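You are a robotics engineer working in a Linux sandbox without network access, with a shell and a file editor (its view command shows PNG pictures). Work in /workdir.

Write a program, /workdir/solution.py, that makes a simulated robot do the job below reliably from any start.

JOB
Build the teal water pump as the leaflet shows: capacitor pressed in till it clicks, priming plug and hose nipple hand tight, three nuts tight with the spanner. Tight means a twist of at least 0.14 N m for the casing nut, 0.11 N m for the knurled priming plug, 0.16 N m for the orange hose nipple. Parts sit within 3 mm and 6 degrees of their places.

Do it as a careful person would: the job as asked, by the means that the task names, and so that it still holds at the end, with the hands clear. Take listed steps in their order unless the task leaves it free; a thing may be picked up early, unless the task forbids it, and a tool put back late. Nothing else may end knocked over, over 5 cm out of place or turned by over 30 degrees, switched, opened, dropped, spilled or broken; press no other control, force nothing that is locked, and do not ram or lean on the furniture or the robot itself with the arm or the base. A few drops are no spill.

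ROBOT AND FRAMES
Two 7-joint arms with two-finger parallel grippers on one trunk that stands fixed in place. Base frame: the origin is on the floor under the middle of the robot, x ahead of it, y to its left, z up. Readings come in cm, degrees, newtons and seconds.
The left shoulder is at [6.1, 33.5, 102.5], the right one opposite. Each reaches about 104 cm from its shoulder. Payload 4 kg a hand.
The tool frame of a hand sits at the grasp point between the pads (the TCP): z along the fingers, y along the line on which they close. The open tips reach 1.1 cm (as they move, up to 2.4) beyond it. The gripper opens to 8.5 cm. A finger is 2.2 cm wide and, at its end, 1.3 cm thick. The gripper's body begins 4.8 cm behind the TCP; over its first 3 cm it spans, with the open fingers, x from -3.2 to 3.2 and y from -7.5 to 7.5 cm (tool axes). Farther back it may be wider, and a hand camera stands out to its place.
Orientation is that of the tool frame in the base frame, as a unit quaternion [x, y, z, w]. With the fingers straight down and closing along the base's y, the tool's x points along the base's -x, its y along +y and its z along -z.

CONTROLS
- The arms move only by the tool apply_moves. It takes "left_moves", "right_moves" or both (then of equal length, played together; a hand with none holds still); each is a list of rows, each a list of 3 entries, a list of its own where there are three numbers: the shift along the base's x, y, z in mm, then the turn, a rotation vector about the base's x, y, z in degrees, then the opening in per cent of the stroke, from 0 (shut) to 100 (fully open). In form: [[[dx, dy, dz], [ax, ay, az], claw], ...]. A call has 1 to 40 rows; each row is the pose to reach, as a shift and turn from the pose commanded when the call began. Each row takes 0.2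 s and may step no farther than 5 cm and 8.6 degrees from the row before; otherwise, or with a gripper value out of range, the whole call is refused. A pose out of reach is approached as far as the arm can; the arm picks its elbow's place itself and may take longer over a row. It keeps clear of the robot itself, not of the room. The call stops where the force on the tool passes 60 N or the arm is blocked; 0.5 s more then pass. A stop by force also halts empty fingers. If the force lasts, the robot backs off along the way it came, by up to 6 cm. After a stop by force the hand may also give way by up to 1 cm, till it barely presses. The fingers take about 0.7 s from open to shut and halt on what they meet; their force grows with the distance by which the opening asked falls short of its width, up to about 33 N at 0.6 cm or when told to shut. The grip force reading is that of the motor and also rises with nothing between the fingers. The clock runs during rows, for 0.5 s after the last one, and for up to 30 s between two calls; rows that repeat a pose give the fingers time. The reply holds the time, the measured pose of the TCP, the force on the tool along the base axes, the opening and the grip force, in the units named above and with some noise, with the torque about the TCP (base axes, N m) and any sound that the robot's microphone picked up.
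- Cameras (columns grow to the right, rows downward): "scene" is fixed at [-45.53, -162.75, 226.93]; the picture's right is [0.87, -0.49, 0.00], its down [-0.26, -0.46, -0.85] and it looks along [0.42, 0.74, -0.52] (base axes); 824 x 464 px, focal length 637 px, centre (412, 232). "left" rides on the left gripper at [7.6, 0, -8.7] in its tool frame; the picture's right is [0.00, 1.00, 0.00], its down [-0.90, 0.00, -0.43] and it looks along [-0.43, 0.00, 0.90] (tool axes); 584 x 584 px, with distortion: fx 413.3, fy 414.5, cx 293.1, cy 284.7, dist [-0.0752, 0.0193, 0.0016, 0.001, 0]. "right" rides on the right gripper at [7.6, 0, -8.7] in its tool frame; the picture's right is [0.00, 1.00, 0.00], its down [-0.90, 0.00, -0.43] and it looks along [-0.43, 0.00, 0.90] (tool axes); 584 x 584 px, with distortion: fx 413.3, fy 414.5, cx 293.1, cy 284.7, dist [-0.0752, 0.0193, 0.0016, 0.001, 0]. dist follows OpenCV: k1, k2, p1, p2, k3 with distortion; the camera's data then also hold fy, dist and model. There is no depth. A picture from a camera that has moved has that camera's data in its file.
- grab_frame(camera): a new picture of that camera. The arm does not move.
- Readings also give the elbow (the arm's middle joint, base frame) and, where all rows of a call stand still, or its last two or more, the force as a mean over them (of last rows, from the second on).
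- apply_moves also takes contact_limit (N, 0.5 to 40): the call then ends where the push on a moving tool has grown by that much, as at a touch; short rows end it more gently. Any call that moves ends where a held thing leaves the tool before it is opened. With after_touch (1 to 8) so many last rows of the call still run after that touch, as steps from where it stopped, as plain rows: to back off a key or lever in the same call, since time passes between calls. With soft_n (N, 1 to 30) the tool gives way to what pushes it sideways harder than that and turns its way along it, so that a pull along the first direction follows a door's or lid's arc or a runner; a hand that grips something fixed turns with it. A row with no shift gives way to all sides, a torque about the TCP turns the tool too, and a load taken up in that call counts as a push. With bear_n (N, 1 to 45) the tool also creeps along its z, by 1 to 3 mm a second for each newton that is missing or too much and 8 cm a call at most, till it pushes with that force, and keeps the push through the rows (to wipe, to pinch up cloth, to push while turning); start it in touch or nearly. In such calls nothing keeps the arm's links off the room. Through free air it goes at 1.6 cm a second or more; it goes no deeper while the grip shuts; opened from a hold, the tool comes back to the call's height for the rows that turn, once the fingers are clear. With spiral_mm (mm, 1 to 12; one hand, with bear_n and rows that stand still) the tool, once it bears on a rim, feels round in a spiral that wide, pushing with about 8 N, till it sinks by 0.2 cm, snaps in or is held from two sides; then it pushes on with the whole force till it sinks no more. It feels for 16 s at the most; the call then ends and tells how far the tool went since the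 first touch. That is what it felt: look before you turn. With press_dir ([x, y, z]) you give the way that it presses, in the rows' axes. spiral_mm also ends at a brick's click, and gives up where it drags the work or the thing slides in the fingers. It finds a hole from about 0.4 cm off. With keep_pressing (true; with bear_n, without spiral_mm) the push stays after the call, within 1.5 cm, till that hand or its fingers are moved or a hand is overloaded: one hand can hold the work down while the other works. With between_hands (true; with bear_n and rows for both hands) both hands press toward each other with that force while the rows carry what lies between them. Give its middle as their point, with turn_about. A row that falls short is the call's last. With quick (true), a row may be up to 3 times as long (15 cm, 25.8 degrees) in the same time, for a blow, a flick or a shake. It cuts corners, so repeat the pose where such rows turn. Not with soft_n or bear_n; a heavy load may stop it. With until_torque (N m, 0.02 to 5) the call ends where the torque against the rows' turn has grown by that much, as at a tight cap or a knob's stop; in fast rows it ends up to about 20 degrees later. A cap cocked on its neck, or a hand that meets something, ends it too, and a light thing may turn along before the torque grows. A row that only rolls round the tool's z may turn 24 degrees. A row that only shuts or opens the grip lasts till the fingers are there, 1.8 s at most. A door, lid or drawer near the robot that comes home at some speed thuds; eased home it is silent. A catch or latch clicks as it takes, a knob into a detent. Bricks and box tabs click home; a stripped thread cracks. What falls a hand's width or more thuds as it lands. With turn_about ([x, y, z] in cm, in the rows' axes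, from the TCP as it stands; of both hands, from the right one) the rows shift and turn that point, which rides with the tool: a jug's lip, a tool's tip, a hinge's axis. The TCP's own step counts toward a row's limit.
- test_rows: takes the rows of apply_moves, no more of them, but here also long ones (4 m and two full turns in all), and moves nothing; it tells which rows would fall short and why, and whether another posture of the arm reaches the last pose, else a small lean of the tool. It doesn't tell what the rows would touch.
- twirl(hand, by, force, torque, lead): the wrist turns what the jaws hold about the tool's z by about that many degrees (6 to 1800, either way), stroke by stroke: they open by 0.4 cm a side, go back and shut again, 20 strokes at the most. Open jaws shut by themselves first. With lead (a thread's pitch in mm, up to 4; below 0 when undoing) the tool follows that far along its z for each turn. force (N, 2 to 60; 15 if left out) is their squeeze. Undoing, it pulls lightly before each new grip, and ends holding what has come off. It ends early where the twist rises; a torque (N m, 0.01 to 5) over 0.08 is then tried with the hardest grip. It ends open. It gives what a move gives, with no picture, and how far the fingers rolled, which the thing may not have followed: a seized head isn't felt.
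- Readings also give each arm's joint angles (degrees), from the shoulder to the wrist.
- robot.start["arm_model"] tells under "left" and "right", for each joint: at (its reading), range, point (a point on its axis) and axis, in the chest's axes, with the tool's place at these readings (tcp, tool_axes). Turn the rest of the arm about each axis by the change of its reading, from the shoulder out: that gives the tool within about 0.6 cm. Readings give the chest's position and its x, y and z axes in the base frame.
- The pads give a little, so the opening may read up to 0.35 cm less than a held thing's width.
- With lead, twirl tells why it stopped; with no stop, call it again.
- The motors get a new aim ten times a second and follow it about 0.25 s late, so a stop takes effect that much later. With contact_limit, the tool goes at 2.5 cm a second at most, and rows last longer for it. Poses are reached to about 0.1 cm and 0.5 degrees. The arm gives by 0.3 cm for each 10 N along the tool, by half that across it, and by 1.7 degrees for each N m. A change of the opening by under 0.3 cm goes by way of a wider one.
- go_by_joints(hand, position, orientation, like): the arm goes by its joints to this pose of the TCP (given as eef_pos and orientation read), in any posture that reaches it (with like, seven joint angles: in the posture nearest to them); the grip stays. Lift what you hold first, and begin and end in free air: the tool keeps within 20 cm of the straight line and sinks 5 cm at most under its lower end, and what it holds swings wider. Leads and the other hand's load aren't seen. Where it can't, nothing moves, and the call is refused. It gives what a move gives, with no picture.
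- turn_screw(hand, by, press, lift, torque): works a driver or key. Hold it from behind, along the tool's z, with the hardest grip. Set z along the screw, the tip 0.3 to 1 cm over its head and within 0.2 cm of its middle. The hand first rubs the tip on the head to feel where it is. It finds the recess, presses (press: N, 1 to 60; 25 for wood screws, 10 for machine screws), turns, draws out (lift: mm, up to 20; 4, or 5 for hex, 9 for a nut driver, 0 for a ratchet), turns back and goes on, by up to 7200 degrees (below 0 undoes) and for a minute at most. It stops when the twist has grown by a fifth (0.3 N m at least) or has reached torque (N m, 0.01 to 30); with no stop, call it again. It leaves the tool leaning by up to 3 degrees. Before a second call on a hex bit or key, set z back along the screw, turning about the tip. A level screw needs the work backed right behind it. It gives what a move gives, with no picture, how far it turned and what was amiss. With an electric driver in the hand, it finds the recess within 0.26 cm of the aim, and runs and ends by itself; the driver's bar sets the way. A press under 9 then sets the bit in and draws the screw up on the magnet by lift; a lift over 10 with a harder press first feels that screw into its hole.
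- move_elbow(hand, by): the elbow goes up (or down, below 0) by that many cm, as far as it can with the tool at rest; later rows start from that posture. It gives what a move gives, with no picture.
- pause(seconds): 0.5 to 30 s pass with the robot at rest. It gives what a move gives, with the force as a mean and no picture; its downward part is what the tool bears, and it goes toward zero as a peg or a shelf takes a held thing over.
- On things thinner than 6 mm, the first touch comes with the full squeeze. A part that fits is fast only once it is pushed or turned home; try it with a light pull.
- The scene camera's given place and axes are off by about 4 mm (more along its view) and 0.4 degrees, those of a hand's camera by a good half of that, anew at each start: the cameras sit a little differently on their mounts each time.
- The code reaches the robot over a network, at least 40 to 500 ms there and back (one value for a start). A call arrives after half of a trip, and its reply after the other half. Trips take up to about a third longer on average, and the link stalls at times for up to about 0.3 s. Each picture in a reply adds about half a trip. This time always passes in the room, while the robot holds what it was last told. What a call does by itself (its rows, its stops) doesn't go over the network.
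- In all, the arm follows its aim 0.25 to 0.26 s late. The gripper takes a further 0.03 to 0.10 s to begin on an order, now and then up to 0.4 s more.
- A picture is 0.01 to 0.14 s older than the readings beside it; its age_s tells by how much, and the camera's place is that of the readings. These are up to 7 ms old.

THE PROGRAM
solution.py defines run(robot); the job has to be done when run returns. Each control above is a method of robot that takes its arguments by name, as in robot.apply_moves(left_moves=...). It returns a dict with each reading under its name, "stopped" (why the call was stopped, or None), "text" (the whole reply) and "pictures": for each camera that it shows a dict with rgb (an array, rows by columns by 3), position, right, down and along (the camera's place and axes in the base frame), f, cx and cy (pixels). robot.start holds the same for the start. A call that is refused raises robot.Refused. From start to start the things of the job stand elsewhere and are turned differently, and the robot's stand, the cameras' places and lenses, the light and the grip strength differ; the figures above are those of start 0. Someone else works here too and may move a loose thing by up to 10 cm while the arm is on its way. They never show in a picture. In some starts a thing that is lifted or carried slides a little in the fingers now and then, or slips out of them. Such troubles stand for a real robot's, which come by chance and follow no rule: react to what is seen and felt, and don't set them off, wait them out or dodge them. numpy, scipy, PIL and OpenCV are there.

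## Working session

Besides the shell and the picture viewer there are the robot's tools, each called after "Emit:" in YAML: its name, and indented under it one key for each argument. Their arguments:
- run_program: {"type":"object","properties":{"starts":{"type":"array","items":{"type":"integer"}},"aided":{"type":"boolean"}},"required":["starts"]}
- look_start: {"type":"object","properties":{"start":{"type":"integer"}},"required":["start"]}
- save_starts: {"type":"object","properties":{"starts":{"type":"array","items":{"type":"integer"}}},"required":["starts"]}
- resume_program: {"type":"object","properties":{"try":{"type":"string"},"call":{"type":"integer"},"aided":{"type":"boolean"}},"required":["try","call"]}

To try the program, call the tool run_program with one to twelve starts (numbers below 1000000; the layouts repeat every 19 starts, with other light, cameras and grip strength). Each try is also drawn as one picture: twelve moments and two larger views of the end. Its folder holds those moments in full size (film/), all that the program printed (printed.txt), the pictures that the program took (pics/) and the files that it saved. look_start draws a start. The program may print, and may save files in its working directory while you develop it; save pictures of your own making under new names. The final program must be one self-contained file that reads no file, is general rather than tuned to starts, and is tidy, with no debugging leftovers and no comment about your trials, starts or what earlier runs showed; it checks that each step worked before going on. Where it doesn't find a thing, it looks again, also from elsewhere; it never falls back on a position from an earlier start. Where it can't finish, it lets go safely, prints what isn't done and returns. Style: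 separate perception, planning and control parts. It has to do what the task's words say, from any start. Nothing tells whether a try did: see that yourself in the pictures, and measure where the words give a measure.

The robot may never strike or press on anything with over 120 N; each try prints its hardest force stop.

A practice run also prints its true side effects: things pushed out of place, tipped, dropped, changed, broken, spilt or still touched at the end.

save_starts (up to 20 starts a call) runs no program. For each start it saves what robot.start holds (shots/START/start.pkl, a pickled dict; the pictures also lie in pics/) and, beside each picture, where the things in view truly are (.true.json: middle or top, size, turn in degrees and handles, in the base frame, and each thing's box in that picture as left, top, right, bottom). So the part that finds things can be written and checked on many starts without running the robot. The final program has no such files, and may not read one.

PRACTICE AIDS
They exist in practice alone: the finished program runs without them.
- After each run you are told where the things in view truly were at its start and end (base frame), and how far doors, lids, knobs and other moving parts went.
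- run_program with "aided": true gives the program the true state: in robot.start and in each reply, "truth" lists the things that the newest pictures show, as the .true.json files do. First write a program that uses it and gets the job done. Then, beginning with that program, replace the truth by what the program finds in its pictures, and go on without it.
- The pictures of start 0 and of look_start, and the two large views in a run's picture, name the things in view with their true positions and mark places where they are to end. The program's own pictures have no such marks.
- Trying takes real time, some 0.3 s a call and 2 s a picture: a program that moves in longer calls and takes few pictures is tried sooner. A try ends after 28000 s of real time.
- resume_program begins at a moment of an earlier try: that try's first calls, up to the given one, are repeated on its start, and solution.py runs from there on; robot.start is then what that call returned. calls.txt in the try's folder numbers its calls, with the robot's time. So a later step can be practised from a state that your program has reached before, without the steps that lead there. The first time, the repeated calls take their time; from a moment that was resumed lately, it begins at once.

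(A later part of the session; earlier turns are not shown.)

```bash
cd /workdir; ls; ls dev dev/src; wc -l dev/src/* dev/hooks.py; cat dev/src/10_head* dev/src/20_parts*
```

```text
__pycache__
dev
pics
runs
shots
solution.py
start0
dev:
base0.py
build.sh
cal0.py
e.py
ed.py
hooks.py
kin.py
lg.sh
m0.npy
meas.py
mont.py
pt.py
sh.py
src
src_v1
x_old.py

dev/src:
10_head.py
20_parts.py
30_percept.py
40_plan.py
50_arm.py
60_job.py
  122 dev/src/10_head.py
  157 dev/src/20_parts.py
  319 dev/src/30_percept.py
  250 dev/src/40_plan.py
  136 dev/src/50_arm.py
  591 dev/src/60_job.py
  113 dev/hooks.py
 1688 total
"""Builds the teal water pump of the leaflet with the left arm.

Lengths are in cm and angles in degrees.  A pose is a 4 x 4 matrix in the base frame.
"""
import copy
import itertools
from dataclasses import dataclass, field

import cv2
import numpy as np
from scipy.ndimage import maximum_filter
from scipy.optimize import least_squares
from scipy.spatial.transform import Rotation

UP = np.array([0.0, 0.0, 1.0])


class Failed(Exception):
    """A step of the job did not work."""


class Dropped(Failed):
    """The held thing has left the fingers."""


# ======================================================================================
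# Geometry
# ======================================================================================

def unit(v):
    return np.asarray(v, float) / np.linalg.norm(v, axis=-1, keepdims=True)


def wrap(angle, period=360.0):
    return (angle + period / 2) % period - period / 2


def polar(radius, angle, z=0.0):
    return np.array([radius * np.cos(np.radians(angle)), radius * np.sin(np.radians(angle)), z])


def bearing_of(v):
    return float(np.degrees(np.arctan2(v[1], v[0])))


def turn(axis, angle):
    return Rotation.from_rotvec(unit(axis) * angle, degrees=True).as_matrix()


def frame(position=(0, 0, 0), rotation=None):
    pose = np.eye(4)
    pose[:3, 3] = position
    if rotation is not None:
        pose[:3, :3] = rotation
    return pose


def upright(position, yaw=0.0):
    return frame(position, turn(UP, yaw))


def inverse(pose):
    return frame(-pose[:3, :3].T @ pose[:3, 3], pose[:3, :3].T)


def place(pose, points):
    return np.asarray(points, float) @ pose[:3, :3].T + pose[:3, 3]


def shifted(pose, shift):
    return frame(pose[:3, 3] + shift, pose[:3, :3])


def raised(pose, height):
    return shifted(pose, UP * height)


def turned(pose, angle, centre, axis=UP):
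    rotation = turn(axis, angle)
    return frame(centre + rotation @ (pose[:3, 3] - centre), rotation @ pose[:3, :3])


def yaw_of(pose):
    return bearing_of(pose[:3, 0])


def lean_of(pose):
    return float(np.degrees(np.arccos(np.clip(pose[2, 2], -1, 1))))


def turn_between(start, end):
    return Rotation.from_matrix(end[:3, :3] @ start[:3, :3].T).as_rotvec(degrees=True)


def gap(a, b):
    """Level distance between two poses."""
    return float(np.linalg.norm(a[:2, 3] - b[:2, 3]))


def hand_axes(yaw, tilt=0.0):
    """Fingers down, leaning by tilt toward yaw, the camera on the side they lean to."""
    return turn(UP, yaw) @ turn([0, 1, 0], -tilt) @ np.diag([1.0, -1.0, -1.0])


def tip_reach(width):
    """How far the finger tips stand beyond the tool point at an opening."""
    return float(np.sqrt(5.75 ** 2 - (width / 2 - 0.55) ** 2) - 3.3)


def finger_boxes(width):
    """Boxes in the tool's frame that hold the fingers and their links, as ranges of x, y and z."""
    half, tip = width / 2, tip_reach(width)
    boxes = np.array([[(-1.15, 1.15), (half - 0.05, half + 1.4), (tip - 4.0, tip + 0.05)],
                      [(-1.5, 1.5), (half + 0.4, half + 2.6), (tip - 5.6, tip - 3.2)],
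                      [(-2.0, 2.0), (1.6, half + 2.6), (-6.3, tip - 5.2)]])
    return np.vstack([boxes, boxes * [[1], [-1], [1]]])


def box_points(box, count=2):
    return np.array(list(itertools.product(*(np.linspace(*span, count) for span in box))))


# ======================================================================================
# The parts: each in its own frame, z up from its foot
# ======================================================================================

STUD_CIRCLE = 5.6
STUD_ANGLES = (0.0, 120.0, -120.0)
STUD_TOP = 14.88
SHAFT_TOP = 16.4
CUP = np.array([-7.63, 0.0, 6.55])
PLUG_PORT = polar(5.6, -60.0, 4.97)
NIPPLE_PORT = np.array([0.0, 0.0, 6.15])


@dataclass
class Outline:
    """Edges of a part as points with their directions; rods add view-dependent sides."""
    points: np.ndarray = field(default_factory=lambda: np.zeros((0, 3)))
    tangents: np.ndarray = field(default_factory=lambda: np.zeros((0, 3)))
    rods: tuple = ()

    def __add__(self, other):
        return Outline(np.vstack([self.points, other.points]),
                       np.vstack([self.tangents, other.tangents]), self.rods + other.rods)

    def moved(self, pose):
        rods = tuple((place(pose, a), place(pose, b), r) for a, b, r in self.rods)
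        return Outline(place(pose, self.points), self.tangents @ pose[:3, :3].T, rods)

    def seen_from(self, eye):
        points, tangents = [self.points], [self.tangents]
        for a, b, radius in self.rods:
            if abs(unit(b - a) @ unit(eye - a)) > 0.98:
                continue
            side = radius * unit(np.cross(b - a, eye - a))
            for sign in (-1, 1):
                line = path([a + sign * side, b + sign * side])
                points.append(line.points)
                tangents.append(line.tangents)
        return np.vstack(points), np.vstack(tangents)


def ring(radius, z, centre=(0, 0, 0), arc=(0.0, 360.0)):
    count = max(4, int((18 + 9 * radius) * (arc[1] - arc[0]) / 360))
    angles = arc[0] + (np.arange(count) + 0.5) / count * (arc[1] - arc[0])
    return Outline(np.array([polar(radius, a, z) + [centre[0], centre[1], 0] for a in angles]),
                   np.array([polar(1, a + 90) for a in angles]))


def path(corners, step=0.25):
    outline = Outline()
    for a, b in zip(np.array(corners[:-1], float), np.array(corners[1:], float)):
        count = max(3, int(np.linalg.norm(b - a) / step))
        along = (np.arange(count)[:, None] + 0.5) / count
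        outline += Outline(a + along * (b - a), np.tile(unit(b - a), (count, 1)))
    return outline


def rod(radius, low, high, centre=(0, 0, 0)):
    return Outline(rods=((np.array([centre[0], centre[1], low]),
                          np.array([centre[0], centre[1], high]), radius),))


def hexagon(across_flats, z):
    """A hexagon with a corner on the x axis."""
    return path([polar(across_flats / np.sqrt(3), 60 * k, z) for k in range(7)], 0.15)


def threefold(outline):
    return sum((outline.moved(upright((0, 0, 0), a)) for a in STUD_ANGLES), Outline())


def ear(z):
    centre = (STUD_CIRCLE, 0, 0)
    return ring(0.467, z, centre) + ring(0.98, z, centre, (-80, 80))


def flatted(radius, flat, z):
    """A circle with a flat that faces -y."""
    half = np.degrees(np.arccos(flat / radius))
    return (ring(radius, z, arc=(half - 90, 270 - half))
            + path([polar(radius, -90 - half, z), polar(radius, half - 90, z)], 0.08))


def vanes():
    """The hollow sides of the impeller's six vanes."""
    curve = path([polar(r, 6.3 + 57 * np.log(r / 2), 0.98) for r in np.linspace(1.3, 2.75, 4)])
    return sum((curve.moved(upright((0, 0, 0), a)) for a in range(0, 360, 60)), Outline())


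@dataclass(eq=False)
class Part:
    name: str
    outline: Outline
    circles: tuple          # (radius, z) of the edges round its axis that give it away
    radius: float
    height: float
    rest: float             # how high its foot stands over the bench when laid out
    period: float = 0.0     # the turn after which it looks the same; 0 for a round part
    colour: str = "grey"
    spots: tuple = ()       # (radius, z) of the faces that show that colour


def crowned(part, height, below=Outline()):
    """The pump as it looks from above with a part uppermost."""
    return Part("pump", STUDS + below + part.outline.moved(frame(UP * height)),
                tuple((r, z + height) for r, z in part.circles), HOUSING.radius, STUD_TOP, 0.0, 120,
                part.colour, tuple((r, z + height) for r, z in part.spots))


STUDS = threefold(ring(0.3, STUD_TOP, (STUD_CIRCLE, 0, 0)) + rod(0.4, 13.6, 14.7, (STUD_CIRCLE, 0, 0)))
CUP_RIM = ring(1.55, 6.5, CUP) + ring(1.83, 6.57, CUP)
HOUSING_RIM = (ring(4.34, 11.08) + ring(4.67, 11.12)
               + threefold(ring(0.92, 11.13, (STUD_CIRCLE, 0, 0), (-120, 120))))
SHIELD_RIM = threefold(ear(1.59) + ring(4.7, 1.6, arc=(18, 102))) + ring(3.5, 2.05)
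STUD_END = ring(0.3, 0.0)
SHAFT_END = flatted(0.555, 0.42, 13.4)
SPANNER_RING = ring(1.02, 0.8) + ring(0.73, 0.8)
SPANNER_SHANK = sum((path([(1.4, s * 0.66, 0.55), (4.0, s * 0.55, 0.55), (10.5, s * 0.62, 0.55),
                           (13.4, s * 0.82, 0.55)], 0.4) for s in (-1, 1)), Outline())

HOUSING = Part("housing", HOUSING_RIM + ring(2.24, 9.6) + CUP_RIM + STUDS,
               ((4.34, 11.08), (4.67, 11.12), (2.24, 9.6)), 5.6, STUD_TOP, 0.0, 360)
CAPACITOR = Part("capacitor", ring(1.5, 5.7) + rod(1.5, 2.8, 5.5), ((1.5, 5.7),), 1.5, 5.8, 1.8,
                 0, "white", ((1.2, 5.7),))
ROTOR = Part("rotor", ring(1.37, 6.85) + ring(2.08, 6.8) + ring(0.77, 8.2) + ring(0.58, 8.2) + SHAFT_END
             + rod(0.6, 8.4, 11.3) + rod(2.2, 2.0, 6.4), ((1.37, 6.85), (2.08, 6.8), (0.555, 13.4)),
             2.2, 13.4, 1.6, 360, "grey", ((1.7, 6.85),))
BEARING = Part("bearing", ring(0.6, 0.93) + ring(0.86, 0.93) + ring(1.36, 0.9) + ring(1.57, 0.9),
               ((0.6, 0.93), (0.86, 0.93), (1.36, 0.9), (1.57, 0.9)), 1.6, 1.0, 1.0, 0,
               "grey", ((1.1, 0.9),))
SHIELD = Part("end shield", ring(0.72, 2.63) + ring(2.04, 2.6) + ring(3.12, 2.06) + SHIELD_RIM,
              ((0.72, 2.63), (2.04, 2.6), (3.12, 2.06), (4.7, 1.6)), 4.7, 2.6, 0.0, 120,
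              "grey", ((1.4, 2.6), (4.1, 1.6)))
GASKET = Part("gasket", ring(3.66, 0.2) + ring(4.49, 0.2), ((3.66, 0.2), (4.49, 0.2)), 4.5, 0.2,
              2.0, 0, "red", ((4.07, 0.2),))
SEAL = Part("shaft seal", ring(0.615, 1.39) + ring(1.2, 1.4), ((0.615, 1.39), (1.2, 1.4)), 1.2, 1.4,
            1.0, 0, "black", ((0.9, 1.4),))
IMPELLER = Part("impeller", ring(0.7, 1.5) + ring(1.06, 1.45) + ring(2.88, 0.18) + vanes(),
                ((0.7, 1.5), (1.06, 1.45), (2.88, 0.18)), 2.9, 1.5, 1.0, 60, "brass", ((2.0, 0.4),))
CASING = Part("casing", ring(1.04, 6.12) + ring(1.76, 6.1) + ring(3.7, 4.38) + ring(4.1, 3.81)
              + threefold(ear(1.0)) + ring(0.525, 4.95, PLUG_PORT) + ring(0.92, 4.93, PLUG_PORT),
              ((1.04, 6.12), (1.76, 6.1), (4.1, 3.81)), 4.6, 6.2, 0.0, 360, "teal", ((2.8, 4.4),))
NUT = Part("nut", ring(0.4, 0.64) + hexagon(1.3, 0.58), ((0.4, 0.64), (0.68, 0.58)), 0.75, 0.65, 1.2,
           60, "grey", ((0.53, 0.64),))
PLUG = Part("priming plug", ring(1.0, 2.18) + rod(1.1, 1.0, 2.0), ((1.04, 2.18),), 1.1, 2.2, 1.0, 0,
            "brass", ((0.3, 2.2), (0.7, 2.2)))
NIPPLE = Part("hose nipple", ring(0.575, 4.71) + ring(0.82, 4.71) + ring(1.6, 2.28),
              ((0.575, 4.71), (0.82, 4.71), (1.6, 2.28)), 1.65, 4.7, 0.9, 0, "red", ((1.3, 2.3),))
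SPANNER = Part("spanner", SPANNER_RING + SPANNER_SHANK
               + ring(1.46, 0.6, (15.05, -0.1, 0), (80, 150)) + ring(1.46, 0.6, (15.05, -0.1, 0), (215, 300)),
               ((1.02, 0.8), (0.73, 0.8)), 1.05, 0.9, 1.3, 360, "grey", ((0.88, 0.8),))

SHIELDED = crowned(SHIELD, 10.8)
GASKETED = crowned(GASKET, 12.4, SHIELD_RIM.moved(frame(UP * 10.8)))
CLOSED = crowned(CASING, 12.58)
```

```bash
cd /workdir; cat dev/src/30_percept*
```

```text
# ======================================================================================
# Perception
# ======================================================================================

def edge_field(image):
    """Edges as ridges of height about 1, their direction doubled so that polarity drops out."""
    smooth = cv2.GaussianBlur(image, (0, 0), 0.7)
    gx, gy = (cv2.Sobel(smooth, cv2.CV_32F, *order, scale=1 / 8) for order in ((1, 0), (0, 1)))
    xx, yy, xy = (gx * gx).sum(2), (gy * gy).sum(2), (gx * gy).sum(2)
    peak = cv2.GaussianBlur(cv2.dilate(xx + yy, np.ones((3, 3))), (0, 0), 1.0)
    return np.dstack([xx - yy, 2 * xy]) / (peak + 30.0)[..., None]


def sample(image, pixels):
    grid = np.clip(pixels, -9, 9999).astype(np.float32).reshape(-1, pixels.shape[-2], 2)
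    return cv2.remap(image, grid, None, cv2.INTER_LINEAR).reshape(*pixels.shape[:-1], -1)


class View:
    """A picture of the hand camera with the camera's place."""

    def __init__(self, picture, tool, width, mount):
        self.rgb = picture["rgb"]
        self.matrix = np.array([[picture["f"], 0, picture["cx"]],
                                [0, picture.get("fy", picture["f"]), picture["cy"]], [0, 0, 1.0]])
        self.dist = np.array(picture.get("dist", np.zeros(5)), float)
        axes = np.array([picture["right"], picture["down"], picture["along"]]).T
        self.given = frame(picture["position"], Rotation.from_matrix(axes).as_matrix())
        self.tool, self.width = tool, width
        self.correct(mount)
        self.fields = {}
        self.white = self.cast()

    def correct(self, mount):
        self.pose = self.given @ mount
        self.eye = self.pose[:3, 3]
        self.clear = self.clear_of_fingers()

    def clear_of_fingers(self):
        mask = np.ones(self.rgb.shape[:2], np.float32)
        for box in finger_boxes(self.width):
            self.paint(mask, place(self.tool, box_points(box)), 0)
        mask[-42:] = 0
        return mask

    def paint(self, mask, points, value):
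        cv2.fillConvexPoly(mask, cv2.convexHull(self.project(points).round().astype(np.int32)), value)

    def masked(self, points, clear):
        """The same view with the patch round some points hidden or uncovered."""
        view = copy.copy(self)
        view.clear, view.fields = self.clear.copy(), {}
        view.paint(view.clear, points, float(clear))
        return view

    def cast(self):
        """The picture's colour cast, from the grey fingers."""
        fingers = self.rgb[cv2.erode(1 - self.clear, np.ones((15, 15))) > 0][::7].astype(float) + 1
        return np.median(fingers / fingers[:, 1:2], axis=0)

    def project(self, points):
        local = (points - self.eye) @ self.pose[:3, :3]
        depth = np.maximum(local[..., 2], 0.5)
        x, y = np.clip(local[..., 0] / depth, -1.5, 1.5), np.clip(local[..., 1] / depth, -1.5, 1.5)
        k1, k2, p1, p2, k3 = self.dist
        r2 = x * x + y * y
        gain = 1 + r2 * (k1 + r2 * (k2 + r2 * k3))
        u = x * gain + 2 * p1 * x * y + p2 * (r2 + 2 * x * x)
        v = y * gain + p1 * (r2 + 2 * y * y) + 2 * p2 * x * y
        return np.stack([u * self.matrix[0, 0] + self.matrix[0, 2],
                         v * self.matrix[1, 1] + self.matrix[1, 2]], -1)

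    def rays(self, pixels):
        """Directions of pixels in the camera's axes."""
        flat = cv2.undistortPoints(np.reshape(pixels, (-1, 1, 2)).astype(float), self.matrix, self.dist)
        return np.c_[flat[:, 0], np.ones(len(flat))]

    def pixels_per_cm(self, point):
        return self.matrix[0, 0] / np.linalg.norm(point - self.eye)

    def edges(self, blur=0):
        """The edge field, blurred by so many pixels, and the finger mask as a third layer."""
        if blur not in self.fields:
            if blur:
                edges = cv2.GaussianBlur(self.edges()[..., :2], (0, 0), blur) * np.hypot(1, blur * 0.8)
            else:
                edges = edge_field(self.rgb.astype(np.float32)) * self.clear[..., None]
            self.fields[blur] = np.dstack([edges, self.clear]).astype(np.float32)
        return self.fields[blur]

    def plan(self, xs, ys, z):
        """The picture as seen on a level plane, with its mask; rows go with x, columns with y."""
        grid = np.stack(np.broadcast_arrays(xs[:, None], ys[None, :], z), -1)
        pixels = self.project(grid)
        return sample(self.rgb, pixels).astype(np.float32), sample(self.clear, pixels)[..., 0]


def calibrate(views):
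    """The camera's true place on its mount, from features that several views share."""
    sift = cv2.SIFT_create(contrastThreshold=0.015, enable_precise_upscale=True)
    features = []
    for view in views:
        grey = cv2.cvtColor(view.rgb, cv2.COLOR_RGB2GRAY)
        mask = cv2.erode(view.clear, np.ones((15, 15))).astype(np.uint8)
        points, descriptors = sift.detectAndCompute(grey, mask)
        features.append((view.rays([p.pt for p in points]), descriptors))
    pairs = []
    for (i, (rays_i, desc_i)), (j, (rays_j, desc_j)) in itertools.combinations(enumerate(features), 2):
        for best, second in cv2.BFMatcher().knnMatch(desc_i, desc_j, k=2):
            if best.distance < 0.75 * second.distance:
                pairs.append((i, j, rays_i[best.queryIdx], rays_j[best.trainIdx]))
    if len(pairs) < 100:
        raise Failed("too few features to calibrate the hand camera")
    first, second, rays_a, rays_b = (np.array(column) for column in zip(*pairs))
    given = np.array([view.given for view in views])

    def mount_of(x):
        return frame(x[:3], Rotation.from_rotvec(x[3:], degrees=True).as_matrix())

    def misses(x):
        poses = given @ mount_of(x)
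        a = np.einsum("nij,nj->ni", poses[first, :3, :3], rays_a)
        b = np.einsum("nij,nj->ni", poses[second, :3, :3], rays_b)
        base = poses[second, :3, 3] - poses[first, :3, 3]
        spread = np.sqrt((np.cross(base, a) ** 2).sum(1) + (np.cross(base, b) ** 2).sum(1))
        return np.r_[views[0].matrix[0, 0] * (np.cross(a, b) * base).sum(1) / spread, x]

    x = np.zeros(6)
    for scale in (3.0, 1.0, 0.4):
        x = least_squares(misses, x, loss="cauchy", f_scale=scale).x
    return mount_of(x)


def agreement(views, outline, poses, blur=0.0):
    """How well the outline lies on the pictures' edges at each pose: about 0 to 1."""
    poses = np.reshape(poses, (-1, 4, 4))
    total, weight = np.zeros(len(poses)), np.zeros(len(poses))
    for view in views:
        points, tangents = outline.seen_from(place(inverse(poses[0]), view.eye))
        axes = poses[:, :3, :3].transpose(0, 2, 1)
        world = points @ axes + poses[:, None, :3, 3]
        pixels = view.project(world)
        along = view.project(world + 0.01 * tangents @ axes) - pixels
        u, v = along[..., 0], along[..., 1]
        level = min(6, int(round(blur * view.pixels_per_cm(poses[0, :3, 3]))))
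        found = sample(view.edges(level), pixels)
        match = (found[..., 0] * (v * v - u * u) - found[..., 1] * 2 * u * v) / (u * u + v * v + 1e-12)
        total += match.mean(1)
        weight += found[..., 2].mean(1)
    return total / np.maximum(weight, 0.6)


def refine(views, outline, pose, spread, pull=0.0, axes=np.eye(3)):
    """Fits an outline near a pose.

    spread: how far it may be off along and about the axes, six numbers.
    pull: how strongly the fit is drawn back to the given pose.
    """
    rng = np.random.default_rng(0)
    spread = np.array(spread, float)
    centre = place(pose, outline.seen_from(UP + 99)[0].mean(0))
    free = spread > 0
    mean, scatter = np.zeros(free.sum()), np.eye(free.sum()) * 0.5
    count = 40 * free.sum()

    def poses_of(steps):
        full = np.zeros((len(steps), 6))
        full[:, free] = steps * spread[free]
        rotations = Rotation.from_rotvec(full[:, 3:] @ axes.T, degrees=True).as_matrix()
        poses = np.tile(np.eye(4), (len(steps), 1, 1))
        poses[:, :3, :3] = rotations @ pose[:3, :3]
        poses[:, :3, 3] = centre + rotations @ (pose[:3, 3] - centre) + full[:, :3] @ axes.T
        return poses

    for blur in (0.3, 0.2, 0.12, 0.06, 0.04, 0.0, 0.0, 0.0, 0.0, 0.0):
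        steps = mean + rng.standard_normal((count, len(mean))) @ scatter.T
        steps[0] = mean
        scores = agreement(views, outline, poses_of(steps), blur * min(0.6, spread[:3].max()))
        scores -= pull * (steps ** 2).sum(1)
        elite = steps[np.argsort(-scores)[:count // 8]]
        mean = elite.mean(0)
        scatter = np.linalg.cholesky(0.85 * np.atleast_2d(np.cov(elite.T)) + 0.15 * scatter @ scatter.T)
    best = poses_of(mean[None])[0]
    return best, float(agreement(views, outline, best)[0])


def best_yaw(views, outline, pose, period, blur=0.1):
    options = [turned(pose, a, pose[:3, 3], pose[:3, 2]) for a in np.arange(-period / 2, period / 2, 1.0)]
    return options[int(np.argmax(agreement(views, Outline(outline.points, outline.tangents), options, blur)))]


def colour_share(views, part, pose):
    """The share of the part's faces that show its colour; glare counts as half."""
    if not part.spots:
        return 1.0
    points = place(pose, np.vstack([ring(r, z).points for r, z in part.spots]))
    shares = []
    for view in views:
        pixels = view.project(points)
        seen = sample(view.clear, pixels)[:, 0] > 0.9
        if seen.sum() < 5:
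            continue
        r, g, b = ((sample(view.rgb, pixels)[seen] + 1.0) / view.white).T
        level = np.median(view.rgb[:340:8, ::8])
        neutral = (r < 1.35 * b) & (g < 1.35 * r)
        tests = {"grey": neutral, "white": neutral & (g > 1.2 * level),
                 "black": (r < 1.5 * b) & (g < 1.4 * r) & (g < 1.1 * level),
                 "red": r > 1.3 * g, "teal": g > 1.3 * r, "brass": (g > 1.25 * b) & (r / g < 1.12 + 0.12 * g / b)}
        shares.append(np.maximum(tests[part.colour], 0.5 * (g > 235)).mean())
    return float(np.mean(shares)) if shares else 0.0


def circle_peaks(views, part, foot, area, count):
    """Places in an area (x from, x to, y from, y to) where the part's circles show."""
    step = 0.1 if part.radius < 2.5 else 0.15
    pad = max(r for r, _ in part.circles) + 0.5
    xs, ys = (np.arange(low - pad, high + pad, step) for low, high in (area[:2], area[2:]))
    total, weight = np.zeros((2, len(xs), len(ys)), np.float32)
    for view in views:
        plans = {}
        for radius, z in part.circles:
            key = round(z / 0.3)
            if key not in plans:
                image, clear = view.plan(xs, ys, foot + z)
                clear = cv2.erode(clear, np.ones((5, 5)))
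                plans[key] = edge_field(image) * clear[..., None], clear
            edges, clear = plans[key]
            half = int(radius / step) + 4
            row, column = np.mgrid[-half:half + 1, -half:half + 1] * step
            band = np.exp(-0.5 * ((np.hypot(row, column) - radius) / (0.7 * step)) ** 2)
            band /= band.sum()
            angle = 2 * np.arctan2(row, column)
            total += cv2.filter2D(edges[..., 0], -1, band * np.cos(angle))
            total += cv2.filter2D(edges[..., 1], -1, band * np.sin(angle))
            weight += cv2.filter2D(clear, -1, band)
    score = total / (weight + 0.5 * len(part.circles))
    inside = (((xs >= area[0]) & (xs <= area[1]))[:, None] & (ys >= area[2]) & (ys <= area[3]))
    peaks = np.argwhere((score == maximum_filter(score, 7)) & inside)
    peaks = peaks[np.argsort(-score[tuple(peaks.T)])[:count]]
    return [np.array([xs[i], ys[j], foot]) for i, j in peaks]


def showing(views, point, count):
    """The views that show a point best."""
    seen = [view for view in views if sample(view.clear, view.project(point[None]))[0, 0] > 0.5]
    return sorted(seen, key=lambda view: -unit(view.eye - point)[2] * view.pixels_per_cm(point))[:count]


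def detect(views, part, foot, area, taken=(), count=6, rise=0.0):
    """Upright poses of a part in an area with their scores, the best first.

    taken: (pose, radius) of places that belong to other things.
    rise: how far the height of its foot is in doubt.
    """
    found = []
    spots = [spot for spot in circle_peaks(views, part, foot, area, 8 * count)
             if all(gap(frame(spot), pose) > radius for pose, radius in taken)
             and colour_share(views, part, frame(spot)) > 0.3]
    for spot in spots[:count]:
        near = showing(views, spot + UP * part.circles[0][1], 4)
        if not near:
            continue
        pose = frame(spot)
        if part.period:
            pose = best_yaw(near, part.outline, pose, part.period)
        spin = min(10.0, 12.0 / part.radius) if part.period else 0.0
        pose, score = refine(near, part.outline, pose, (0.2, 0.2, rise, 0, 0, spin))
        if all(gap(pose, other) > part.radius for other, _ in found):
            found.append((pose, score * min(1.0, 0.4 + colour_share(near, part, pose))))
    return sorted(found, key=lambda item: -item[1])


def around(pose, reach):
    return pose[0, 3] - reach, pose[0, 3] + reach, pose[1, 3] - reach, pose[1, 3] + reach


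def in_hand(view, part, held):
    """The pose of a held part in the tool's frame, and its score; it may have slid between the pads."""
    expected, axes = view.tool @ held, view.tool[:3, :3]
    if part is ROTOR:
        view = view.masked(place(expected, ring(0.9, part.height).points), clear=True)
    spread = (0.15, 0.15, 0.12, 1, 1.5, 4.0 if part.period else 0.0)
    pose, score = refine([view], part.outline, expected, spread, 0.01, axes)
    pads = place(view.tool, [0, 0, tip_reach(view.width) - 0.8])
    slides = np.array(list(itertools.product(np.arange(-1.2, 1.21, 0.1), np.arange(-0.6, 1.21, 0.2))))
    options = np.array([turned(pose, pitch, pads, axes[:, 1]) for pitch in np.arange(-18, 19, 2.0)])
    options = np.repeat(options[None], len(slides), 0)
    options[..., :3, 3] += (slides @ axes[:, ::2].T)[:, None]
    options = options.reshape(-1, 4, 4)
    for index in np.argsort(-agreement([view], part.outline, options, 0.05))[:3]:
        slid, better = refine([view], part.outline, options[index], spread, 0.005, axes)
        if better > score + 0.06:
            pose, score = slid, better - 0.05
    return inverse(view.tool) @ pose, score


def past(view, part, held):
    """The view without what a held part covers."""
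    points = part.outline.points
    return view if part is GASKET else view.masked(place(view.tool @ held, np.r_[points, points * [1, 1, 0]]), False)


def with_flat_found(view, pose):
    """The impeller's pose turned so that its model's flat lies where its bore is filled in."""
    patch = np.array([[x, y, 1.45] for x in (-0.2, 0, 0.2) for y in (-0.54, -0.6)])
    options = [turned(pose, a, pose[:3, 3]) for a in range(0, 360, 60)]
    light = [sample(view.rgb, view.project(place(option, patch)))[:, :2].mean() for option in options]
    edge = agreement([view], path([(-0.4, -0.48, 1.42), (0.4, -0.48, 1.42)], 0.08), options, 0.03)
    return options[int(np.argmax(light / np.max(light) + edge))]


def sight_ring(view, ring_pose, stud, handle):
    """The spanner's pose, the end of the stud that shows through its ring, and the turn of the nut."""
    ring_pose = refine([view], SPANNER_RING, ring_pose, (0.15, 0.15, 0.1, 0, 0, 0), 0.01)[0]
    end = refine([view], STUD_END, frame(stud), (0.25, 0.25, 0, 0, 0, 0))[0]
    nut = upright(end[:3, 3] - UP * (STUD_TOP - NUT_SEAT), handle)
    return ring_pose, end[:3, 3], yaw_of(best_yaw([view], hexagon(1.3, 0.58), nut, 60, 0.0))
```

```bash
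cd /workdir; cat dev/src/40_plan* dev/src/50_arm*
```

```text
# ======================================================================================
# Planning
# ======================================================================================

CAMERA_AT = np.array([7.6, 0.0, -8.7])
CAMERA_LOOK = unit([-0.43, 0.0, 0.903])
LEVEL_TILT = 25.5           # at this lean of the hand its camera looks straight down
HAND_BODY = ((-3.8, 3.8), (-3.8, 3.8), (-14.0, -4.8))
HAND_CAMERA = ((5.0, 10.0), (-2.2, 2.2), (-11.5, -7.5))
WRIST_BACK = 30.95
WRIST_REACH = 72.3


def view_pose(target, distance, yaw=0.0, tilt=LEVEL_TILT):
    """The hand's pose from which its camera looks at a point."""
    axes = hand_axes(yaw, tilt)
    return frame(target - axes @ (distance * CAMERA_LOOK + CAMERA_AT), axes)


@dataclass
class Grip:
    """Where the fingers take a part: its width there, and the height of the tips' lowest corner."""
    width: float
    low: float
    tilt: float = 0.0
    depth: float = 0.4      # how far behind the tips the pads cross the part's axis
    spare: float = 1.6      # how much wider the fingers open to reach round it
    offset: tuple = (0, 0)  # of the fingers from the part's axis: toward the camera, and to the left
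    yaw: float = 0.0        # of the hand on the part
    period: float = 0.0     # the turn after which the same grip fits again; 0 for any

    def pose(self, foot, yaw, tilt=None):
        tilt = self.tilt if tilt is None else tilt
        axes = hand_axes(yaw, tilt)
        height = self.low + self.depth * np.cos(np.radians(tilt)) + 1.1 * np.sin(np.radians(abs(tilt)))
        point = foot + turn(UP, yaw) @ [*self.offset, height]
        return frame(point - axes[:, 2] * (tip_reach(self.width) - self.depth), axes)

    def yaws(self, pose):
        if not self.period:
            return np.arange(-90.0, 91.0, 5.0)
        return wrap(yaw_of(pose) + self.yaw + np.arange(0, 360, self.period))


@dataclass
class Seat:
    """Where a part goes, in the housing's frame."""
    part: Part
    grip: Grip
    foot: np.ndarray        # where its foot ends
    entry: float            # the height of its foot where it begins to go on
    period: float = 0.0     # the turn after which it fits again; 0 for any
    look: Part = None       # how the pump looks from then on, if that changes
    let_go: float = 0.0     # if not 0, the height from which it is left to slide home by itself
    twist: float = 0.0      # for a screwed fitting, the torque to give it


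CUP_GRIP = Grip(3.68, 3.9, 28, 0.95, 1.8)
SPANNER_GRIP = Grip(1.35, -0.3, spare=1.05, offset=(-7.6, 0), yaw=180, period=360)

CAPACITOR_SEAT = Seat(CAPACITOR, Grip(3.0, 3.1, 25, 1.1), CUP * [1, 1, 0] + UP * 4.3, CUP[2])
ROTOR_SEAT = Seat(ROTOR, Grip(1.2, 9.4, 28, 1.6, 2.0), UP * 3.0, 9.8, 360)
BEARING_SEAT = Seat(BEARING, Grip(3.2, 0.15), UP * 11.2, SHAFT_TOP)
SHIELD_SEAT = Seat(SHIELD, Grip(4.15, 2.13), UP * 10.8, SHAFT_TOP, 120, SHIELDED)
GASKET_SEAT = Seat(GASKET, Grip(1.0, -0.45, spare=0.7, offset=(0, -4.0), yaw=-90, period=360),
                   UP * 12.4, 14.3, look=GASKETED, let_go=14.3)
SEAL_SEAT = Seat(SEAL, Grip(2.4, 0.3), UP * 13.4, SHAFT_TOP)
IMPELLER_SEAT = Seat(IMPELLER, Grip(5.85, 0.08, spare=1.35, yaw=-6.5, period=60), UP * 14.8, SHAFT_TOP, 360)
CASING_SEAT = Seat(CASING, Grip(3.5, 4.55, 22, 0.55), UP * 12.58, STUD_TOP + 0.15, 360, CLOSED)
PLUG_SEAT = Seat(PLUG, Grip(2.2, 1.05), PLUG_PORT + UP * 11.8, 17.55, twist=0.17)
NIPPLE_SEAT = Seat(NIPPLE, Grip(3.3, 1.2), NIPPLE_PORT + UP * 11.78, 18.75, twist=0.23)

NUT_SEAT = 13.58
NUT_OFFSET = 0.65           # the pads stand this far outward of a nut, to clear the casing
NUT_STROKE = 60.0
NUT_LEAD = 0.125 * NUT_STROKE / 360
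NUT_TWIST = 0.28
FITTING_LEAD = 0.17
SPANNER_ROOM = {0.0: (-80, 112), 120.0: (-112, 112), -120.0: (-112, 80)}   # from a stud's outward line

STACKING_PLACE = upright((73.5, 30.3, 0), 0.0)
SCREWING_PLACE = upright((70.4, 36.5, 0), -64.0)
PARKING_PLACE = np.array([52.0, 30.0, 28.0])
TOW_PIVOT = np.array([1.7, 0.0, 0.0])
TOW_TURN = 36.0


def clearance(pose, opening, obstacles):
    """How far the hand stays from things given as points with all below them solid."""
    boxes = [*finger_boxes(opening), HAND_BODY, HAND_CAMERA]
    hand = place(pose, np.vstack([box_points(box, 4) for box in boxes]))
    apart = hand[:, None] - obstacles[np.linalg.norm((obstacles - pose[:3, 3])[:, :2], axis=1) < 14]
    return float(np.maximum(np.linalg.norm(apart[..., :2], axis=2), apart[..., 2]).min(initial=9.0))


def choose_grasp(kinematics, grip, pose, obstacles, goal=None, period=0.0, shun=()):
    """The hand's yaw and lean for taking a part, so that it can also be brought to a goal.

    shun: yaws at which the fingers have met something.
    """
    foot, options = pose[:3, 3], []
    for lean in (0, 6, 12, 20):
        tilt = grip.tilt + lean
        for yaw in grip.yaws(pose):
            grasp = grip.pose(foot, yaw, tilt)
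            poses = [raised(grasp, 4)]
            cost = 2000 * lean + wrap(yaw - (kinematics.heading(foot) if tilt else 0.0)) ** 2
            if goal is not None and period:
                carried = upright(goal[:3, 3], yaw_of(pose) + wrap(yaw_of(goal) - yaw_of(pose), period))
                poses.append(raised(carried @ inverse(pose) @ grasp, 3))
                cost += yaw_of(poses[1]) ** 2
            if all(kinematics.reaches(p) and abs(yaw_of(p)) < 125 for p in poses):
                cost += 1e5 * max(0.0, 0.6 - clearance(grasp, grip.width + grip.spare, obstacles))
                cost += 1e4 * sum(abs(wrap(yaw - other, 180)) < 30 for other in shun)
                options.append((cost, yaw, tilt))
        if options and min(options)[0] < 2000 * (lean + 6):
            break
    if not options:
        raise Failed("it lies out of the arm's reach")
    return min(options)[1:]


def standoff(pose, distance):
    """A pose short of another from which the camera sees past the held part."""
    yaw = yaw_of(pose)
    back = shifted(pose, polar(-distance, yaw, 1.5))
    return turned(back, -15 if lean_of(pose) > 168 else 0, back[:3, 3], polar(1, yaw + 90))


def arc(pose, centre, start, end, rows, opening):
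    """Waypoints that turn the hand about an upright axis."""
    return [(turned(pose, start + (end - start) * (k + 1) / rows, centre), opening) for k in range(rows)]


def tow_path(start, goal):
    """Poses of the pump while it is drawn by its cup like a trailer: swivel, roll, swivel."""
    goal = upright([*goal[:2, 3], start[2, 3]], yaw_of(goal))
    first, last = place(start, TOW_PIVOT), place(goal, TOW_PIVOT)
    heading = yaw_of(start) + wrap(bearing_of(first - last) - yaw_of(start), 180)
    corners = [start, goal]
    if abs(place(inverse(start), last)[1]) > 1.6:
        corners[1:1] = [upright(pivot - turn(UP, heading) @ TOW_PIVOT, heading) for pivot in (first, last)]
    poses = []
    for a, b in zip(corners, corners[1:]):
        count = 1 + int(np.linalg.norm(place(b, CUP) - place(a, CUP)) / 0.5)
        poses += [between(a, b, (k + 1) / count) for k in range(count)]
    return list(itertools.takewhile(lambda p: abs(wrap(yaw_of(p) - yaw_of(start))) <= TOW_TURN, poses))[:37]


def stands_at(pump, goal):
    """Whether the pump stands near enough to a working place."""
    x, y = (pump - goal)[:2, 3]
    return -1.0 < x < 0.7 and abs(y) < 2.5 and abs(wrap(yaw_of(pump) - yaw_of(goal))) < 7.0


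def spanner_sweep(kinematics, pump, angle):
    """The directions of the handle, first and last, between which a nut can be turned."""
    outward = yaw_of(pump) + angle
    centre = place(pump, polar(STUD_CIRCLE, angle, STUD_TOP + 1.0))
    low, high = SPANNER_ROOM[angle]
    runs = [[]]
    for handle in outward + np.arange(high, low - 1, -2.0):
        pose = SPANNER_GRIP.pose(centre, handle + 180)
        if kinematics.reaches(pose) and abs(yaw_of(pose)) < 106:
            runs[-1].append(handle)
        elif runs[-1]:
            runs.append([])
    handles = max(runs, key=len)
    if len(handles) < 18:
        raise Failed("there is no room for the spanner")
    sweeps = [(handles[k], handles[min(k + 35, len(handles) - 1)]) for k in range(max(1, len(handles) - 35))]
    return min(sweeps, key=lambda sweep: abs(wrap(np.mean(sweep) + 180)))


def between(start, end, share):
    rotation = Rotation.from_rotvec(turn_between(start, end) * share, degrees=True).as_matrix()
    return frame(start[:3, 3] + share * (end[:3, 3] - start[:3, 3]), rotation @ start[:3, :3])


class Kinematics:
    """The arm's chain of joints, to choose postures with the elbow up and inboard."""

    def __init__(self, model, chest):
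        self.rest, self.range = np.array(model["at"]), np.array(model["range"])
        self.points, self.axes = np.array(model["point"]) + chest, unit(model["axis"])
        self.tool = frame(np.array(model["tcp"]) + chest, np.array(model["tool_axes"]).T)
        self.shoulder = self.points[1]

    def forward(self, angles):
        rotations = Rotation.from_rotvec(self.axes * (angles - self.rest)[:, None], degrees=True).as_matrix()
        link, points, axes = np.eye(4), [], []
        for point, axis, rotation in zip(self.points, self.axes, rotations):
            points.append(place(link, point))
            axes.append(link[:3, :3] @ axis)
            link = link @ frame(point - rotation @ point, rotation)
        return link @ self.tool, np.array(points), np.array(axes)

    def correction(self, angles, pose, joints):
        """The least change of some joints that brings the tool to a pose, and the miss before it."""
        tool, points, axes = self.forward(angles)
        miss = np.r_[pose[:3, 3] - tool[:3, 3], 30 * np.radians(turn_between(tool, pose))]
        jacobian = np.c_[np.cross(axes, tool[:3, 3] - points), 30 * axes].T * joints
        step = np.degrees(jacobian.T @ np.linalg.solve(jacobian @ jacobian.T + 2 * np.eye(6), miss))
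        return step * min(1, 20 / (np.abs(step).max() + 1e-9)), np.abs(miss).max()

    def solve(self, pose, swivel):
        angles = np.array([0, 45, swivel, 60, 0, 60, np.clip(-yaw_of(pose), -165, 165)], float)
        for _ in range(80):
            step, miss = self.correction(angles, pose, np.arange(7) != 2)
            if miss < 0.05:
                return angles
            angles = np.clip(angles + step, self.range[:, 0] + 2, self.range[:, 1] - 2)
        return None

    def elbow_swing(self, angles, poses):
        """How far the elbow gets outboard of the shoulder while the tool goes through the poses."""
        here, points, _ = self.forward(angles)
        widest = points[3, 1]
        for pose in poses:
            count = 1 + int(np.linalg.norm(turn_between(here, pose)) / 5 + np.linalg.norm((pose - here)[:3, 3]) / 2)
            for k in range(count):
                angles = angles + self.correction(angles, between(here, pose, (k + 1) / count), 1)[0]
            here = pose
            widest = max(widest, self.forward(angles)[1][3, 1])
        return widest - self.shoulder[1]

    def posture(self, pose, ahead=()):
        """Joint angles for a pose that keep the elbow inboard, also through the poses ahead."""
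        for swivel in range(10, 80, 10):
            angles = self.solve(pose, swivel)
            if angles is not None and self.elbow_swing(angles, ahead) < 3.0:
                return angles
        return None

    def stretch(self, pose):
        return float(np.linalg.norm(place(pose, [0, 0, -WRIST_BACK]) - self.shoulder))

    def reaches(self, pose):
        return self.stretch(pose) < WRIST_REACH

    def heading(self, point):
        return bearing_of(point - self.shoulder)

    def within_reach(self, pose):
        """The pose, drawn toward the shoulder on its level as far as needed."""
        while not self.reaches(pose):
            pose = shifted(pose, polar(-0.2, self.heading(pose[:3, 3])))
        return pose


# ======================================================================================
# Control
# ======================================================================================

STROKE = 8.5
ELBOW_ROOM = 8.0


class Arm:
    """The left arm, moved by absolute poses."""

    def __init__(self, robot):
        self.robot = robot
        self.kinematics = Kinematics(robot.start["arm_model"]["left"],
                                     np.array(robot.start["chest position"]))
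        self.mount = np.eye(4)
        self.opening = STROKE
        self.heard = ""
        self.load = 0.0
        self.read(robot.start)
        self.aim = self.pose

    def read(self, reply):
        self.reply = reply
        self.pose = frame(reply["left_eef_pos"], Rotation.from_quat(reply["left_orientation"]).as_matrix())
        self.width = reply["left_width"]
        self.angles = np.array(reply["left_joint angles"])
        self.force = np.array(reply["left_force"])
        self.torque = np.array(reply["left_wrist_torque"])
        self.stopped = reply["stopped"]
        self.heard += reply["text"]
        return self.stopped

    def call(self, control, goal=None, **arguments):
        """Runs a control, keeps track of the commanded pose, and notices a lost load."""
        stopped = self.read(getattr(self.robot, control)(**arguments))
        if goal is not None and stopped and "row's line" in stopped:
            way = goal[:3, 3] - self.aim[:3, 3]
            share = (self.pose - self.aim)[:3, 3] @ way / max(way @ way, 1e-9)
            self.aim = between(self.aim, goal, np.clip(share, 0, 1))
        elif goal is not None and not stopped and np.linalg.norm((goal - self.pose)[:3, 3]) < 1.0:
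            self.aim = goal
        elif control != "pause":
            self.aim = self.pose
        if self.load and (self.width < 0.6 * self.load or "left the tool" in (stopped or "")):
            self.load = 0.0
            raise Dropped("it slipped out of the fingers")
        return stopped

    def play(self, steps, **options):
        """Runs rows given as (shift, turn, opening) from the commanded pose."""
        rows = [[[float(v) for v in np.multiply(shift, 10)], [float(v) for v in rotation],
                 float(np.clip(100 * opening / STROKE, 0, 100))] for shift, rotation, opening in steps]
        poses = [frame(self.aim[:3, 3] + shift,
                       Rotation.from_rotvec(rotation, degrees=True).as_matrix() @ self.aim[:3, :3])
                 for shift, rotation, _ in steps]
        room = max(ELBOW_ROOM, self.kinematics.elbow_swing(self.angles, []) + 2)
        if self.kinematics.elbow_swing(self.angles, poses) > room:
            raise Failed("the elbow would swing out too far")
        self.opening = steps[-1][2]
        return self.call("apply_moves", poses[-1], left_moves=rows, **options)

    def step(self, shift=(0, 0, 0), rotation=(0, 0, 0), pace=3.0, spin=6.0, hold=0, opening=None, **options):
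        """Shifts and turns the hand in a straight line, by at most pace and spin a row."""
        shift, rotation = np.array(shift, float), np.array(rotation, float)
        opening = self.opening if opening is None else opening
        count = int(np.ceil(max(np.linalg.norm(shift) / pace, np.linalg.norm(rotation) / spin, 1e-6)))
        count = min(count, 40 - hold)
        shares = [min(1, (k + 1) / count) for k in range(count + hold)]
        return self.play([(shift * s, rotation * s, opening) for s in shares], **options)

    def move(self, pose, **options):
        return self.step(pose[:3, 3] - self.aim[:3, 3], turn_between(self.aim, pose), **options)

    def follow(self, waypoints, **options):
        """Runs through (pose, opening) pairs, one to a row."""
        return self.play([(pose[:3, 3] - self.aim[:3, 3], turn_between(self.aim, pose), opening)
                          for pose, opening in waypoints], **options)

    def settle(self, pose, within=0.04, tries=6):
        """Moves to a pose and works off the error that the joints' friction leaves."""
        self.move(pose, pace=1.5, hold=3)
        for _ in range(tries):
            miss, twist = pose[:3, 3] - self.pose[:3, 3], turn_between(self.pose, pose)
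            if self.stopped or (np.linalg.norm(miss * [1, 1, 0.5]) < within and np.linalg.norm(twist) < 0.4):
                break
            self.step(0.6 * miss, twist if np.linalg.norm(twist) > 0.3 else 0 * twist, hold=3)

    def swing(self, pose, ahead=()):
        """Goes to a pose in free air by the joints, which also renews the posture."""
        angles = self.kinematics.posture(pose, ahead)
        if angles is None:
            raise Failed("a place is out of the arm's reach")
        if self.call("go_by_joints", pose, hand="left", position=pose[:3, 3].tolist(), like=angles.tolist(),
                     orientation=Rotation.from_matrix(pose[:3, :3]).as_quat().tolist()):
            raise Failed("the arm met something on its way")

    def travel(self, pose, clear, ahead=()):
        """Goes up to the clear height, across, and down to the pose."""
        def aloft(at):
            return self.kinematics.within_reach(raised(at, max(0.0, clear - at[2, 3])))

        if self.pose[2, 3] < clear - 0.5:
            self.move(aloft(self.pose))
        self.swing(aloft(pose), [pose, *ahead])
        if np.linalg.norm(self.pose[:3, 3] - pose[:3, 3]) > 0.3:
            self.move(pose)
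        if self.stopped:
            raise Failed("the hand met something on its way")

    def lower(self, depth, force, pace=0.1):
        """Goes straight down; tells whether it touched something."""
        return self.step(-UP * depth, pace=pace, contact_limit=force)

    def grip(self, opening):
        self.load = 0.0
        self.step(opening=opening, hold=1)
        return self.width

    def twist(self, centre):
        """The torque with which the hand turns a thing clockwise about an upright axis."""
        return float(self.torque[2] + np.cross(self.pose[:3, 3] - centre, self.force)[2] / 100)

    def pitching(self):
        """The torque from a push upward on a tool's tip that stands out under the camera."""
        return float(self.torque @ self.pose[:3, 1])

    def wait(self, seconds=0.5):
        self.call("pause", seconds=seconds)

    def look(self):
        self.wait()
        picture = self.robot.grab_frame(camera="left")["pictures"]["left"]
        return View(picture, self.pose, self.width, self.mount)
```

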